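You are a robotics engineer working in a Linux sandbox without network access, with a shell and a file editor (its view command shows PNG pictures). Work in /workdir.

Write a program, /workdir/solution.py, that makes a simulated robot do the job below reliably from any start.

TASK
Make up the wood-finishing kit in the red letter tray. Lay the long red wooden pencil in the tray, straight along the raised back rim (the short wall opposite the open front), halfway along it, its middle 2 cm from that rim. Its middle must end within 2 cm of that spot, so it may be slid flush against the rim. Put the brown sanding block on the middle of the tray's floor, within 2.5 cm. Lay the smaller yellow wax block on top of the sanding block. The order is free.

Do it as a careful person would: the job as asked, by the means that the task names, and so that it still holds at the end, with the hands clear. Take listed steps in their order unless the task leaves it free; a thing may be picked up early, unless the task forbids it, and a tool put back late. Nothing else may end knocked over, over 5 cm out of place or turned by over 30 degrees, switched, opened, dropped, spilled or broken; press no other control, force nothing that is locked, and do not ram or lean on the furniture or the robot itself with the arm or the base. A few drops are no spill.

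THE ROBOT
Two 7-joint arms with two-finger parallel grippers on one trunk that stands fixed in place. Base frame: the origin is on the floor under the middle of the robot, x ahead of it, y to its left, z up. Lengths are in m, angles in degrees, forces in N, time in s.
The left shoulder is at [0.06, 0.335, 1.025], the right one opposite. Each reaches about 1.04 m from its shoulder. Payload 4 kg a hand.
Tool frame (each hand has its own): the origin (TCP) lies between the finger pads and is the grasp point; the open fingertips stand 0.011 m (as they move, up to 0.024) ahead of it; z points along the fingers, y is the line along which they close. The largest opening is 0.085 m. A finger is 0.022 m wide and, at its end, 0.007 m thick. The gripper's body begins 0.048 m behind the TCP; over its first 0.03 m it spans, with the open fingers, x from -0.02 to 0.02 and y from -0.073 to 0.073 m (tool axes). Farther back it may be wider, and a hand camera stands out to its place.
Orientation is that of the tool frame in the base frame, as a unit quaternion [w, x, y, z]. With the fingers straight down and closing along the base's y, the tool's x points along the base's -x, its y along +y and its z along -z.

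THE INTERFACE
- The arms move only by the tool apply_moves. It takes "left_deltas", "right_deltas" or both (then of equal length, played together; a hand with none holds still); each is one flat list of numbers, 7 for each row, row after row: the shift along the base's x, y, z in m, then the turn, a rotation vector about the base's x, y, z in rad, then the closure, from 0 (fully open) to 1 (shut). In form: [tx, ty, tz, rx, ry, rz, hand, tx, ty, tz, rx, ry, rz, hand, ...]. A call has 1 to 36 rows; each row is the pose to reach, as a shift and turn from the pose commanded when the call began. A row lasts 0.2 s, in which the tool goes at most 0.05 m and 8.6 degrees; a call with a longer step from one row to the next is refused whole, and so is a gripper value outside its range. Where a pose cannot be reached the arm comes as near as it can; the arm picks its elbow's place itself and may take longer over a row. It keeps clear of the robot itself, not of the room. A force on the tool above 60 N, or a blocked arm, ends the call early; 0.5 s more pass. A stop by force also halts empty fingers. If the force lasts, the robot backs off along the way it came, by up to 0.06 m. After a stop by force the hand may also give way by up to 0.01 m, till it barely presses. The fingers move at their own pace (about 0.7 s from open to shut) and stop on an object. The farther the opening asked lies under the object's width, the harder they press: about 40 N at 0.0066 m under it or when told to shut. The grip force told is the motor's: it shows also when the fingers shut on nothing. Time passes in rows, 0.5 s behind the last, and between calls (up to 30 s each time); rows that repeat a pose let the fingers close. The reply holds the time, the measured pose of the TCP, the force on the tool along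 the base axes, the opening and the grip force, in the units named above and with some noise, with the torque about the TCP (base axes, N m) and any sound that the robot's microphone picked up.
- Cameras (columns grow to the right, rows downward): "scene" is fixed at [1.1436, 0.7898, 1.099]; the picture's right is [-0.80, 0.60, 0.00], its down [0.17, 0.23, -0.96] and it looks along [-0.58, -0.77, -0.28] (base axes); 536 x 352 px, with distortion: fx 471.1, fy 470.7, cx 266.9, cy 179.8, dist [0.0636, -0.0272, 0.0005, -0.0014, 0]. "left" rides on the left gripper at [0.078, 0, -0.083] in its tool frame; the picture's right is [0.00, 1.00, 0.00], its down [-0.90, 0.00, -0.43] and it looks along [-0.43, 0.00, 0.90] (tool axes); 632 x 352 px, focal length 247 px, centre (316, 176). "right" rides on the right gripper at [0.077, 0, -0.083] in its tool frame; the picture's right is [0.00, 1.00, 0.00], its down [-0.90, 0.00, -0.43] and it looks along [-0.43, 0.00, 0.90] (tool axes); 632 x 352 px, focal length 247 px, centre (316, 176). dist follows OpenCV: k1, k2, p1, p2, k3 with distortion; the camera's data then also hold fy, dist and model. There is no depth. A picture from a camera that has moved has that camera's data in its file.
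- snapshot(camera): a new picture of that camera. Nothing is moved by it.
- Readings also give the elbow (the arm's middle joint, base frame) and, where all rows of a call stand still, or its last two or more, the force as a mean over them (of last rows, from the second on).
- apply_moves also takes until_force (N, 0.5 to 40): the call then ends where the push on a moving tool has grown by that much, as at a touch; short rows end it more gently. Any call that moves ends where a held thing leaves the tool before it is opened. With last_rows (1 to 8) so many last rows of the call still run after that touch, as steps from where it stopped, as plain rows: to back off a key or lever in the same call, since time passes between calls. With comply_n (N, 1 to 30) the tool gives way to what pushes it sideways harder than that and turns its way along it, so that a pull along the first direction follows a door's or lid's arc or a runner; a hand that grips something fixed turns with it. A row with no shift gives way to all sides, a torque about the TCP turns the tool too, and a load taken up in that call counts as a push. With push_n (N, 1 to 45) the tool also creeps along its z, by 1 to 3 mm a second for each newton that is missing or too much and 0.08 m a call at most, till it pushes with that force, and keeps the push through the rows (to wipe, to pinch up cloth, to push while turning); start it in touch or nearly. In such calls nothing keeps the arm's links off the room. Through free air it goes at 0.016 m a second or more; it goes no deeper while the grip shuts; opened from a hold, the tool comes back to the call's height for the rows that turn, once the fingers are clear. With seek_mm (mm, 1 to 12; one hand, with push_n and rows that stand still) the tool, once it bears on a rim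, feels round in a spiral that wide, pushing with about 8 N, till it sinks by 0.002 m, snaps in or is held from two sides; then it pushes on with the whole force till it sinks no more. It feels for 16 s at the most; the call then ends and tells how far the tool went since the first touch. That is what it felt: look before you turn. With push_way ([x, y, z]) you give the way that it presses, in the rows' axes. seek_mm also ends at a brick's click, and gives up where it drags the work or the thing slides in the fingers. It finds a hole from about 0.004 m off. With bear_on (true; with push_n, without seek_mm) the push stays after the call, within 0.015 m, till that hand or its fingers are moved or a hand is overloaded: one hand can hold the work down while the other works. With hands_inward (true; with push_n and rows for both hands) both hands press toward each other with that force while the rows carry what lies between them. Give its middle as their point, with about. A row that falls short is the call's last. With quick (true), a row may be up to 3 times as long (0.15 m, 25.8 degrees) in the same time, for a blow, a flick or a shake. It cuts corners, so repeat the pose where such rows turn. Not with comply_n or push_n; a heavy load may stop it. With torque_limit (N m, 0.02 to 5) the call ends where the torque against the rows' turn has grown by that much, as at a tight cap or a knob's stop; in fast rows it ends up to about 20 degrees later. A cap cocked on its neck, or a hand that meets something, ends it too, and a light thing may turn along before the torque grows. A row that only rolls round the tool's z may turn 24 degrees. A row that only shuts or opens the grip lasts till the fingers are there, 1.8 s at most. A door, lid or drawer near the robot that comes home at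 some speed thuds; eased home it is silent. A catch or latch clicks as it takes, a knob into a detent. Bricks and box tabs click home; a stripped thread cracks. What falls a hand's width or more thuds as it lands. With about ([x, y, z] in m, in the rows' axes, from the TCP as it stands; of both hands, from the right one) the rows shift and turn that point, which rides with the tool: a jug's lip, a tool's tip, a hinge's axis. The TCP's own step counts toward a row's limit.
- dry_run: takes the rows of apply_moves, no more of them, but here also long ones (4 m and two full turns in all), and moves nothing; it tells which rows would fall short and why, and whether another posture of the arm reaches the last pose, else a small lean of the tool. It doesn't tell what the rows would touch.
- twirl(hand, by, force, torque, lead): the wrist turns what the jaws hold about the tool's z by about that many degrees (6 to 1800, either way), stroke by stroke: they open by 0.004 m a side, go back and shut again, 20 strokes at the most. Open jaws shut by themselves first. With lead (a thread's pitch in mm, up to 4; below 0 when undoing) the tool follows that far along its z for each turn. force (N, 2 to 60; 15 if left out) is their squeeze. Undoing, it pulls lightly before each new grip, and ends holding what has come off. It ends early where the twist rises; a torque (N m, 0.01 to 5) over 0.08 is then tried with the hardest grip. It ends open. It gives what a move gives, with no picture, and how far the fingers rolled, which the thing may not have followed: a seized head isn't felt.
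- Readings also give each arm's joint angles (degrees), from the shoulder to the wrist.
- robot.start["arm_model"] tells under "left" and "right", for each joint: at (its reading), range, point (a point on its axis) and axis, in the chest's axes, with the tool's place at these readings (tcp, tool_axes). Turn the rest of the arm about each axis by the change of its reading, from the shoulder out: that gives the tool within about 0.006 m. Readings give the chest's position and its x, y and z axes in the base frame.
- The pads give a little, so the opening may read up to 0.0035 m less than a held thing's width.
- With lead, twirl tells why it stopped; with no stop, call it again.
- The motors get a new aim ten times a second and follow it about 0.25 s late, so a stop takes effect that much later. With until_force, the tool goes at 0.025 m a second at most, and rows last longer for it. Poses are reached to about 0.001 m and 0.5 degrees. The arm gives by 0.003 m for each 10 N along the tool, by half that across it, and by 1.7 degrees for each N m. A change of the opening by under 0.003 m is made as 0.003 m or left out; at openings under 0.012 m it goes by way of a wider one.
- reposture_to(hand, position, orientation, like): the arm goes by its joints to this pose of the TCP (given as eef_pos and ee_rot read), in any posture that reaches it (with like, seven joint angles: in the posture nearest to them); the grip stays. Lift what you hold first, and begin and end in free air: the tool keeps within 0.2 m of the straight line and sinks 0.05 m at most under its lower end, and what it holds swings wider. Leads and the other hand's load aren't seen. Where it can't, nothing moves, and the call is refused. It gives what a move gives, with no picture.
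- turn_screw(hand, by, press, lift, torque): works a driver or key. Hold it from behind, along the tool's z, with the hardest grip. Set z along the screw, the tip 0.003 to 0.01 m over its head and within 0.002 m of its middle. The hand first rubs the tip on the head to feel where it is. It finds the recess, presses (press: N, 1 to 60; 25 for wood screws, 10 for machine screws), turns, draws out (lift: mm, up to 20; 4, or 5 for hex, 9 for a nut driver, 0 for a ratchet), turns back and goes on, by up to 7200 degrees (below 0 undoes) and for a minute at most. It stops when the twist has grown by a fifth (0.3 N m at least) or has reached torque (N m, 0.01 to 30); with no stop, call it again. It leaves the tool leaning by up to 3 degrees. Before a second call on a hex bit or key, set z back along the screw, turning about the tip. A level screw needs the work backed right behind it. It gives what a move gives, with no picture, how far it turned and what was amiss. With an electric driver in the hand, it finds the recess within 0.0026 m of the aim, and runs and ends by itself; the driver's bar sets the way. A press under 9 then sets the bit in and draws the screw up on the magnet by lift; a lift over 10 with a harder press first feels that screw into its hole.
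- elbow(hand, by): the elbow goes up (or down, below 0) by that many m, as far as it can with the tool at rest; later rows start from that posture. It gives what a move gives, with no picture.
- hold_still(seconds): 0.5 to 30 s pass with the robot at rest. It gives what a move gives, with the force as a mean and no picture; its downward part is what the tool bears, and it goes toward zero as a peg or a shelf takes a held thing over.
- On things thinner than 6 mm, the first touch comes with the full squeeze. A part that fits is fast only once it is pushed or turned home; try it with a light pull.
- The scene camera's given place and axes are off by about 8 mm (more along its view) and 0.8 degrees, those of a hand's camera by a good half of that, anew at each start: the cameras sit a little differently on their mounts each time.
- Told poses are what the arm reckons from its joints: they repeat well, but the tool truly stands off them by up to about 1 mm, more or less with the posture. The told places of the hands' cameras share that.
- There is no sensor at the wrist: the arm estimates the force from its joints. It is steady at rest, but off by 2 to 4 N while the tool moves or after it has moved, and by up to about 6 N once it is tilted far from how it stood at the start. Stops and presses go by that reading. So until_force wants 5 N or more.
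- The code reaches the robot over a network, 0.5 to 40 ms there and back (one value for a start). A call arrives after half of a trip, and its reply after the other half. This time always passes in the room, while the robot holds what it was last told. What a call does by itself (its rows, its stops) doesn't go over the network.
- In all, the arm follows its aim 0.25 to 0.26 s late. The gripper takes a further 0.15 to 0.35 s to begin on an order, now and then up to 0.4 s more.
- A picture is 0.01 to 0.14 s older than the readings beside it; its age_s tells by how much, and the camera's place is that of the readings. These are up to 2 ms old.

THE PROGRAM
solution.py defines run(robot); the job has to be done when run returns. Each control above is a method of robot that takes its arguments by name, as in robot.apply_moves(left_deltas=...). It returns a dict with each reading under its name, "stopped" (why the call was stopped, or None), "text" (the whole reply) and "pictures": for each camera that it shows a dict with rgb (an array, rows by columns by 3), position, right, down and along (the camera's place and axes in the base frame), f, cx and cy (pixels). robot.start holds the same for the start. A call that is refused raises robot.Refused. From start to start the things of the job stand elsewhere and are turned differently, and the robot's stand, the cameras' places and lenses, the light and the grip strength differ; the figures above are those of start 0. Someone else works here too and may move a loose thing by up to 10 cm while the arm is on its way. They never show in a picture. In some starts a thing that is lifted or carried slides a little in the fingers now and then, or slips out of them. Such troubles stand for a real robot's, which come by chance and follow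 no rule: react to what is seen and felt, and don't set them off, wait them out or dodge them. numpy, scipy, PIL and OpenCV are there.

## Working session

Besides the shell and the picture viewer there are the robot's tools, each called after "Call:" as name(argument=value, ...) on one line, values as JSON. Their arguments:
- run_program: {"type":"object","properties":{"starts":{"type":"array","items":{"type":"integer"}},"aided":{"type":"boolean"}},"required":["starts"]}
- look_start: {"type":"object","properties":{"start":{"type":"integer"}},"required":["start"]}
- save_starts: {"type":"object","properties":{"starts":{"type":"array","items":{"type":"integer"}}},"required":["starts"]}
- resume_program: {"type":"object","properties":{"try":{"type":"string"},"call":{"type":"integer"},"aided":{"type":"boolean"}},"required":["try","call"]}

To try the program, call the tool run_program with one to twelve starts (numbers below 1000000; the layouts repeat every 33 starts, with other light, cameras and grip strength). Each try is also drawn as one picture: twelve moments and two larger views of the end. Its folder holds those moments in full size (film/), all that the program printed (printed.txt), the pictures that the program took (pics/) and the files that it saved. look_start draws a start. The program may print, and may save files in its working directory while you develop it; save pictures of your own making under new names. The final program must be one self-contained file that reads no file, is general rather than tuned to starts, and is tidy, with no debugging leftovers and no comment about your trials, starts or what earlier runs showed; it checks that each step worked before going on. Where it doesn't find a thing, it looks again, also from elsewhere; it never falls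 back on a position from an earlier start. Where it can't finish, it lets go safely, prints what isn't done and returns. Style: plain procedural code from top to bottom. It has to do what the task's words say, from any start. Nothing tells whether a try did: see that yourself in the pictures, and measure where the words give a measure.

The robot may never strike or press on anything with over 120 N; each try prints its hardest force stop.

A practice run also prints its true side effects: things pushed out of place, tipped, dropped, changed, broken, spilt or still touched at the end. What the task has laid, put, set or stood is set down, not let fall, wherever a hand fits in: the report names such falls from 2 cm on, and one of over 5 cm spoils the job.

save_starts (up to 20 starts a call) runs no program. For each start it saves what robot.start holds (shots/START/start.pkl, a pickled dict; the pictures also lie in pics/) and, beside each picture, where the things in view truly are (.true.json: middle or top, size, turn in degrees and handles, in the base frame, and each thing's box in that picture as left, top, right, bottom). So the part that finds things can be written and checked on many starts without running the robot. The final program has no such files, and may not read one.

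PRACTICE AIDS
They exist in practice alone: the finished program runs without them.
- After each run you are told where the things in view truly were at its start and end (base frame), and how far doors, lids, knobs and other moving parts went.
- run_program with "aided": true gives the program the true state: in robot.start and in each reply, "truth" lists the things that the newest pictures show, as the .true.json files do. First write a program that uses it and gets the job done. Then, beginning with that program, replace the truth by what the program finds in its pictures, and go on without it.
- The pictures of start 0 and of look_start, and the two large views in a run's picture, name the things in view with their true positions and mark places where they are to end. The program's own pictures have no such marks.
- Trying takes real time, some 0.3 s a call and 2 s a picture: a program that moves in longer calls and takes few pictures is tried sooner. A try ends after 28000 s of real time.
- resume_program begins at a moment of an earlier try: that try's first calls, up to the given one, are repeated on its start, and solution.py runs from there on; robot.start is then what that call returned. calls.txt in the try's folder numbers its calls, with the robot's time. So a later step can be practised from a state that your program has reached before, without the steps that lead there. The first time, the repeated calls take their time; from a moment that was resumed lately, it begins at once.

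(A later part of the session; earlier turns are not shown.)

Call:
run_program(starts=[422,423,424,425,426,427,428,429,430,431,432])

```text
start 422: the program ran to its end; ended at 131 s after 48 calls; force stops 0; side effects: none; picture: runs/040_start422/film.png
truly, at the start (base frame, m): pencil middle [0.623, 0.442, 0.744], turned -90.0 degrees; offcut tray top [0.71, 0.03, 0.744], turned -90.0 degrees; sanding block middle [0.733, -0.166, 0.755], turned -90.0 degrees; beeswax block middle [0.579, 0.289, 0.751], turned 61.0 degrees; letter tray middle [0.71, 0.03, 0.772], turned -90.0 degrees; grey spacer middle [0.838, 0.233, 0.748], turned -90.0 degrees; grey spacer middle [0.897, 0.233, 0.748], turned -90.0 degrees; metal card middle [0.869, 0.191, 0.743], turned -90.0 degrees
truly, at the end (base frame, m): pencil middle [0.857, 0.031, 0.748], turned -90.0 degrees; offcut tray top [0.71, 0.03, 0.744], turned -90.0 degrees; sanding block middle [0.711, 0.03, 0.759], turned 180.0 degrees; beeswax block middle [0.711, 0.032, 0.785], turned 180.0 degrees; grey spacer middle [0.838, 0.233, 0.748], turned -90.0 degrees; letter tray middle [0.71, 0.03, 0.772], turned -90.0 degrees
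truly, parts that move: amber laser shield slides from 0 (shut) to 165 (open) mm: 165 at the start, 165 to 165 on the way, 165 at the end
pencil: set down
sanding block: set down
wax block: set down
The kit is made up.

start 423: the program ran to its end; ended at 175 s after 61 calls; force stops 0; side effects: none; picture: runs/040_start423/film.png
truly, at the start (base frame, m): pencil middle [0.657, 0.208, 0.744], turned -90.0 degrees; offcut tray top [0.76, -0.07, 0.744], turned -90.0 degrees; sanding block middle [0.613, -0.287, 0.755], turned -90.0 degrees; beeswax block middle [0.746, 0.358, 0.751], turned 25.0 degrees; letter tray middle [0.76, -0.07, 0.772], turned -90.0 degrees
truly, at the end (base frame, m): pencil middle [0.91, -0.071, 0.748], turned -91.0 degrees; offcut tray top [0.761, -0.07, 0.744], turned -90.0 degrees; sanding block middle [0.761, -0.072, 0.759], turned 180.0 degrees; beeswax block middle [0.76, -0.072, 0.785], turned 0.0 degrees; grey spacer middle [0.888, 0.133, 0.748], turned -90.0 degrees; letter tray middle [0.761, -0.07, 0.772], turned -90.0 degrees
pencil: set down
sanding block: set down
wax block: it no longer lies where it was seen
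wax block: set down
The kit is made up.

start 424: the program ran to its end; ended at 191 s after 71 calls; force stops 0; side effects: none; picture: runs/040_start424/film.png
truly, at the start (base frame, m): pencil middle [0.596, 0.266, 0.744], turned -90.0 degrees; offcut tray top [0.71, 0.03, 0.744], turned -90.0 degrees; sanding block middle [0.669, -0.193, 0.755], turned -90.0 degrees; beeswax block middle [0.77, 0.221, 0.751], turned -118.0 degrees; letter tray middle [0.71, 0.03, 0.772], turned -90.0 degrees
truly, at the end (base frame, m): pencil middle [0.857, 0.03, 0.748], turned -91.0 degrees; offcut tray top [0.71, 0.03, 0.744], turned -90.0 degrees; sanding block middle [0.711, 0.029, 0.759], turned 180.0 degrees; beeswax block middle [0.71, 0.029, 0.785], turned 179.0 degrees; grey spacer middle [0.838, 0.233, 0.748], turned -90.0 degrees; letter tray middle [0.71, 0.03, 0.772], turned -90.0 degrees
pencil: set down
sanding block: it slipped out of the fingers
sanding block: set down
wax block: set down
The kit is made up.

start 425: the program ran to its end; ended at 172 s after 61 calls; force stops 0; side effects: none; picture: runs/040_start425/film.png
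truly, at the start (base frame, m): pencil middle [0.566, 0.342, 0.744], turned -90.0 degrees; offcut tray top [0.66, -0.02, 0.744], turned -90.0 degrees; sanding block middle [0.482, -0.232, 0.755], turned -90.0 degrees; beeswax block middle [0.642, 0.357, 0.751], turned 92.0 degrees; letter tray middle [0.66, -0.02, 0.772], turned -90.0 degrees; grey spacer middle [0.788, 0.183, 0.748], turned -90.0 degrees
truly, at the end (base frame, m): pencil middle [0.808, -0.018, 0.748], turned -90.0 degrees; offcut tray top [0.661, -0.02, 0.744], turned -90.0 degrees; sanding block middle [0.661, -0.021, 0.759], turned -180.0 degrees; beeswax block middle [0.658, -0.023, 0.785], turned 180.0 degrees; grey spacer middle [0.788, 0.183, 0.748], turned -90.0 degrees; letter tray middle [0.661, -0.02, 0.772], turned -90.0 degrees
truly, parts that move: amber laser shield slides from 0 (shut) to 165 (open) mm: 165 at the start, 165 to 165 on the way, 165 at the end
pencil: set down
sanding block: it no longer lies where it was seen
sanding block: set down
wax block: set down
The kit is made up.

start 426: the program ran to its end; ended at 312 s after 115 calls; force stops 0; side effects: none; picture: runs/040_start426/film.png
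truly, at the start (base frame, m): pencil middle [0.64, 0.269, 0.744], turned -90.0 degrees; offcut tray top [0.71, -0.07, 0.744], turned -90.0 degrees; sanding block middle [0.723, -0.329, 0.755], turned -90.0 degrees; beeswax block middle [0.719, 0.31, 0.751], turned -83.0 degrees; letter tray middle [0.71, -0.07, 0.772], turned -90.0 degrees
truly, at the end (base frame, m): pencil middle [0.856, -0.069, 0.748], turned -90.0 degrees; offcut tray top [0.71, -0.07, 0.744], turned -90.0 degrees; sanding block middle [0.711, -0.071, 0.759], turned -180.0 degrees; beeswax block middle [0.71, -0.07, 0.785], turned 180.0 degrees; grey spacer middle [0.838, 0.133, 0.748], turned -90.0 degrees; letter tray middle [0.71, -0.07, 0.772], turned -90.0 degrees
truly, parts that move: amber laser shield slides from 0 (shut) to 165 (open) mm: 165 at the start, 165 to 165 on the way, 165 at the end
pencil: it slipped out of the fingers
pencil: set down
sanding block: it no longer lies where it was seen
sanding block: set down
wax block: it slipped out of the fingers
wax block: it slipped out of the fingers
wax block: set down
The kit is made up.

start 427: the program ran to its end; ended at 128 s after 48 calls; force stops 0; side effects: none; picture: runs/040_start427/film.png
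truly, at the start (base frame, m): pencil middle [0.561, 0.285, 0.744], turned -90.0 degrees; offcut tray top [0.71, -0.02, 0.744], turned -90.0 degrees; sanding block middle [0.618, -0.222, 0.755], turned -90.0 degrees; beeswax block middle [0.654, 0.175, 0.751], turned 139.0 degrees; letter tray middle [0.71, -0.02, 0.772], turned -90.0 degrees; grey spacer middle [0.838, 0.183, 0.748], turned -90.0 degrees
truly, at the end (base frame, m): pencil middle [0.86, -0.023, 0.748], turned -91.0 degrees; offcut tray top [0.71, -0.02, 0.744], turned -90.0 degrees; sanding block middle [0.71, -0.021, 0.759], turned 180.0 degrees; beeswax block middle [0.71, -0.02, 0.785], turned 180.0 degrees; grey spacer middle [0.838, 0.183, 0.748], turned -90.0 degrees; letter tray middle [0.71, -0.02, 0.772], turned -90.0 degrees
truly, parts that move: amber laser shield slides from 0 (shut) to 165 (open) mm: 165 at the start, 165 to 165 on the way, 165 at the end
pencil: set down
sanding block: set down
wax block: set down
The kit is made up.

start 428: the program ran to its end; ended at 163 s after 54 calls; force stops 0; side effects: none; picture: runs/040_start428/film.png
truly, at the start (base frame, m): pencil middle [0.632, 0.388, 0.744], turned -90.0 degrees; offcut tray top [0.71, -0.02, 0.744], turned -90.0 degrees; sanding block middle [0.715, -0.227, 0.755], turned -90.0 degrees; beeswax block middle [0.561, 0.378, 0.751], turned -119.0 degrees; letter tray middle [0.71, -0.02, 0.772], turned -90.0 degrees; grey spacer middle [0.838, 0.183, 0.748], turned -90.0 degrees
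truly, at the end (base frame, m): pencil middle [0.86, -0.02, 0.748], turned -90.0 degrees; offcut tray top [0.71, -0.02, 0.744], turned -90.0 degrees; sanding block middle [0.707, -0.019, 0.759], turned 180.0 degrees; beeswax block middle [0.707, -0.018, 0.785], turned 1.0 degrees; grey spacer middle [0.838, 0.183, 0.748], turned -90.0 degrees; letter tray middle [0.71, -0.02, 0.772], turned -90.0 degrees
truly, parts that move: amber laser shield slides from 0 (shut) to 165 (open) mm: 165 at the start, 165 to 165 on the way, 165 at the end
pencil: set down
sanding block: set down
wax block: set down
The kit is made up.

start 429: the program ran to its end; ended at 340 s after 118 calls; force stops 0; side effects: none; picture: runs/040_start429/film.png
truly, at the start (base frame, m): pencil middle [0.674, 0.382, 0.744], turned -90.0 degrees; offcut tray top [0.76, 0.03, 0.744], turned -90.0 degrees; sanding block middle [0.756, -0.217, 0.755], turned -90.0 degrees; beeswax block middle [0.811, 0.281, 0.751], turned -141.0 degrees; letter tray middle [0.76, 0.03, 0.772], turned -90.0 degrees
truly, at the end (base frame, m): pencil middle [0.906, 0.028, 0.748], turned -91.0 degrees; offcut tray top [0.761, 0.03, 0.744], turned -90.0 degrees; sanding block middle [0.761, 0.028, 0.759], turned -180.0 degrees; beeswax block middle [0.76, 0.028, 0.785], turned 180.0 degrees; grey spacer middle [0.888, 0.233, 0.748], turned -90.0 degrees; letter tray middle [0.761, 0.03, 0.772], turned -90.0 degrees
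truly, parts that move: amber laser shield slides from 0 (shut) to 165 (open) mm: 165 at the start, 165 to 165 on the way, 165 at the end
pencil: it slipped out of the fingers
pencil: it slipped out of the fingers
pencil: can't be grasped where it lies; slid it
pencil: can't be grasped where it lies; could not slide it
sanding block: it slipped out of the fingers
sanding block: set down
wax block: set down
The kit is made up.

start 430: the program ran to its end; ended at 187 s after 67 calls; force stops 0; side effects: none; picture: runs/040_start430/film.png
truly, at the start (base frame, m): pencil middle [0.51, 0.206, 0.744], turned -90.0 degrees; offcut tray top [0.66, -0.02, 0.744], turned -90.0 degrees; sanding block middle [0.539, -0.247, 0.755], turned -90.0 degrees; beeswax block middle [0.681, 0.308, 0.751], turned -42.0 degrees; letter tray middle [0.66, -0.02, 0.772], turned -90.0 degrees; grey spacer middle [0.788, 0.183, 0.748], turned -90.0 degrees; grey spacer middle [0.847, 0.183, 0.748], turned -90.0 degrees; metal card middle [0.819, 0.141, 0.743], turned -90.0 degrees
truly, at the end (base frame, m): pencil middle [0.81, -0.018, 0.748], turned -90.0 degrees; offcut tray top [0.66, -0.02, 0.744], turned -90.0 degrees; sanding block middle [0.661, -0.02, 0.759], turned 179.0 degrees; beeswax block middle [0.66, -0.017, 0.785], turned 0.0 degrees; grey spacer middle [0.788, 0.183, 0.748], turned -90.0 degrees; letter tray middle [0.66, -0.02, 0.772], turned -90.0 degrees
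truly, parts that move: amber laser shield slides from 0 (shut) to 165 (open) mm: 165 at the start, 165 to 165 on the way, 165 at the end
pencil: set down
sanding block: it no longer lies where it was seen
sanding block: set down
wax block: set down
The kit is made up.

start 431: the program ran to its end; ended at 350 s after 130 calls; force stops 0; side effects: none; picture: runs/040_start431/film.png
truly, at the start (base frame, m): pencil middle [0.638, 0.365, 0.744], turned -90.0 degrees; offcut tray top [0.76, -0.02, 0.744], turned -90.0 degrees; sanding block middle [0.577, -0.273, 0.755], turned -90.0 degrees; beeswax block middle [0.721, 0.17, 0.751], turned -94.0 degrees
truly, at the end (base frame, m): pencil middle [0.906, -0.031, 0.748], turned -92.0 degrees; offcut tray top [0.761, -0.027, 0.744], turned -91.0 degrees; sanding block middle [0.761, -0.029, 0.759], turned 179.0 degrees; beeswax block middle [0.759, -0.027, 0.785], turned 180.0 degrees; grey spacer middle [0.888, 0.183, 0.748], turned -90.0 degrees; letter tray middle [0.761, -0.027, 0.772], turned -91.0 degrees
truly, parts that move: amber laser shield slides from 0 (shut) to 165 (open) mm: 165 at the start, 165 to 165 on the way, 165 at the end
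pencil: set down
sanding block: it slipped out of the fingers
sanding block: it slipped out of the fingers
sanding block: set down
wax block: it slipped out of the fingers
wax block: it slipped out of the fingers
wax block: set down
wax block: set down
The kit is made up.

start 432: the program ran to its end; ended at 594 s after 222 calls; force stops 0; side effects: none; picture: runs/040_start432/film.png
truly, at the start (base frame, m): pencil middle [0.569, 0.261, 0.744], turned -90.0 degrees; offcut tray top [0.71, -0.07, 0.744], turned -90.0 degrees; sanding block middle [0.594, -0.319, 0.755], turned -90.0 degrees; beeswax block middle [0.687, 0.218, 0.751], turned -67.0 degrees; letter tray middle [0.71, -0.07, 0.772], turned -90.0 degrees; grey spacer middle [0.838, 0.133, 0.748], turned -90.0 degrees
truly, at the end (base frame, m): pencil middle [0.862, -0.07, 0.748], turned -90.0 degrees; offcut tray top [0.711, -0.07, 0.744], turned -90.0 degrees; sanding block middle [0.711, -0.07, 0.759], turned 180.0 degrees; beeswax block middle [0.713, -0.069, 0.785], turned -1.0 degrees; grey spacer middle [0.838, 0.133, 0.748], turned -90.0 degrees; letter tray middle [0.711, -0.07, 0.772], turned -90.0 degrees
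truly, parts that move: amber laser shield slides from 0 (shut) to 165 (open) mm: 165 at the start, 165 to 165 on the way, 165 at the end
pencil: it slipped out of the fingers
pencil: set down
sanding block: it slipped out of the fingers
sanding block: it slipped out of the fingers
sanding block: it slipped out of the fingers
sanding block: it slipped out of the fingers
sanding block: it slipped out of the fingers
sanding block: set down
wax block: it slipped out of the fingers
wax block: it slipped out of the fingers
wax block: it slipped out of the fingers
wax block: it slipped out of the fingers
wax block: set down
The kit is made up.
```

View /workdir/runs/040_start432/film.png

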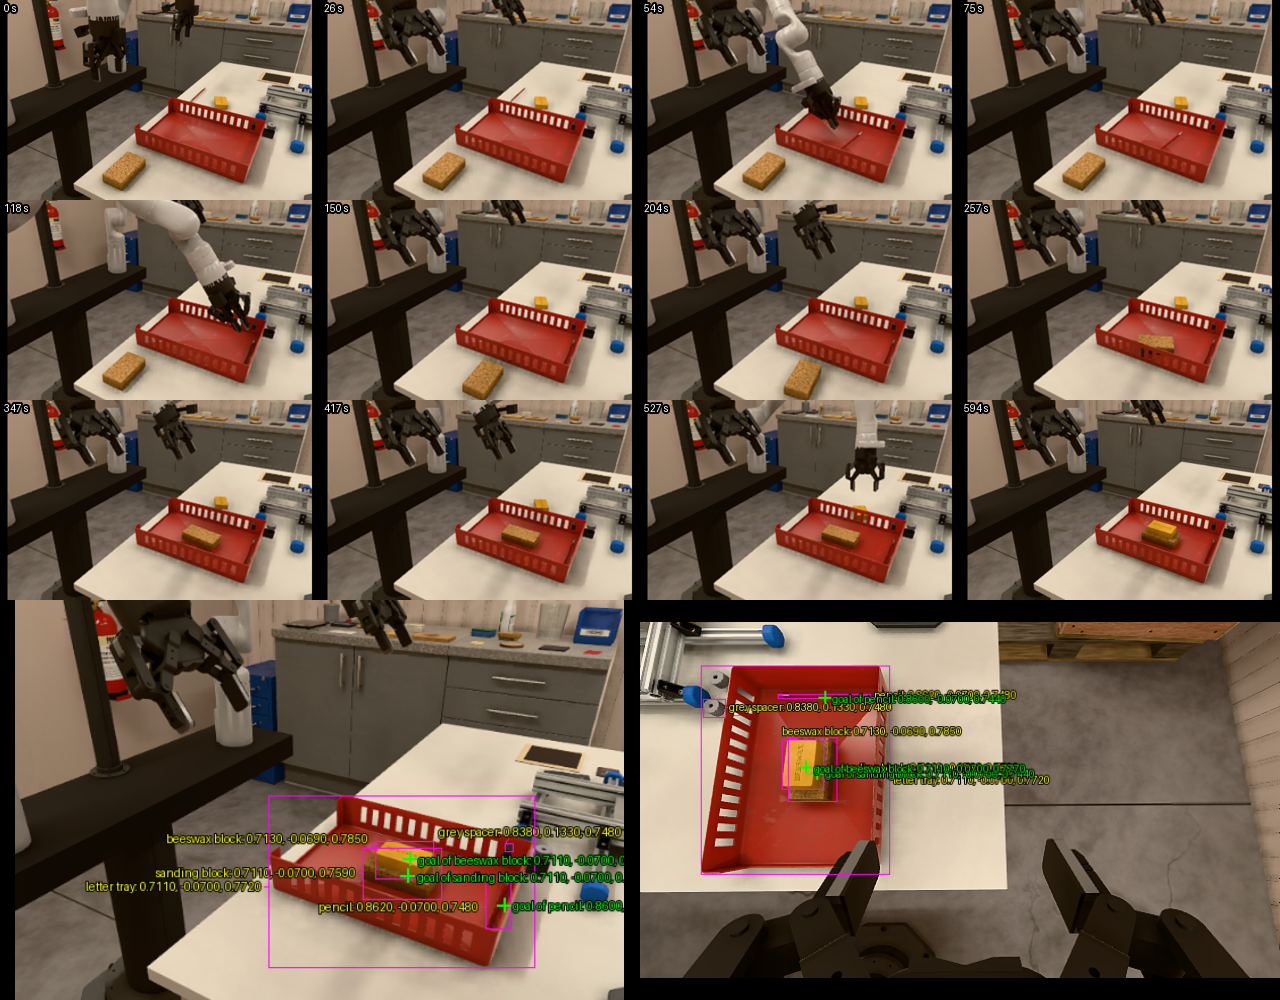

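```bash
cd /workdir && cmp solution.py runs/040_start432/solution.py && echo "final file = tested file"; grep -c slipped runs/03[89]_*/printed.txt runs/040_*/printed.txt | awk -F: '{n++; s+=$2; t+=($2>0)} END {print n" tries, "t" with slips, "s" slips"}'; grep -n -i -E "DBG|pickle|open\(|truth|DROPS|trial|earlier" solution.py
```

```text
final file = tested file
33 tries, 15 with slips, 41 slips
```

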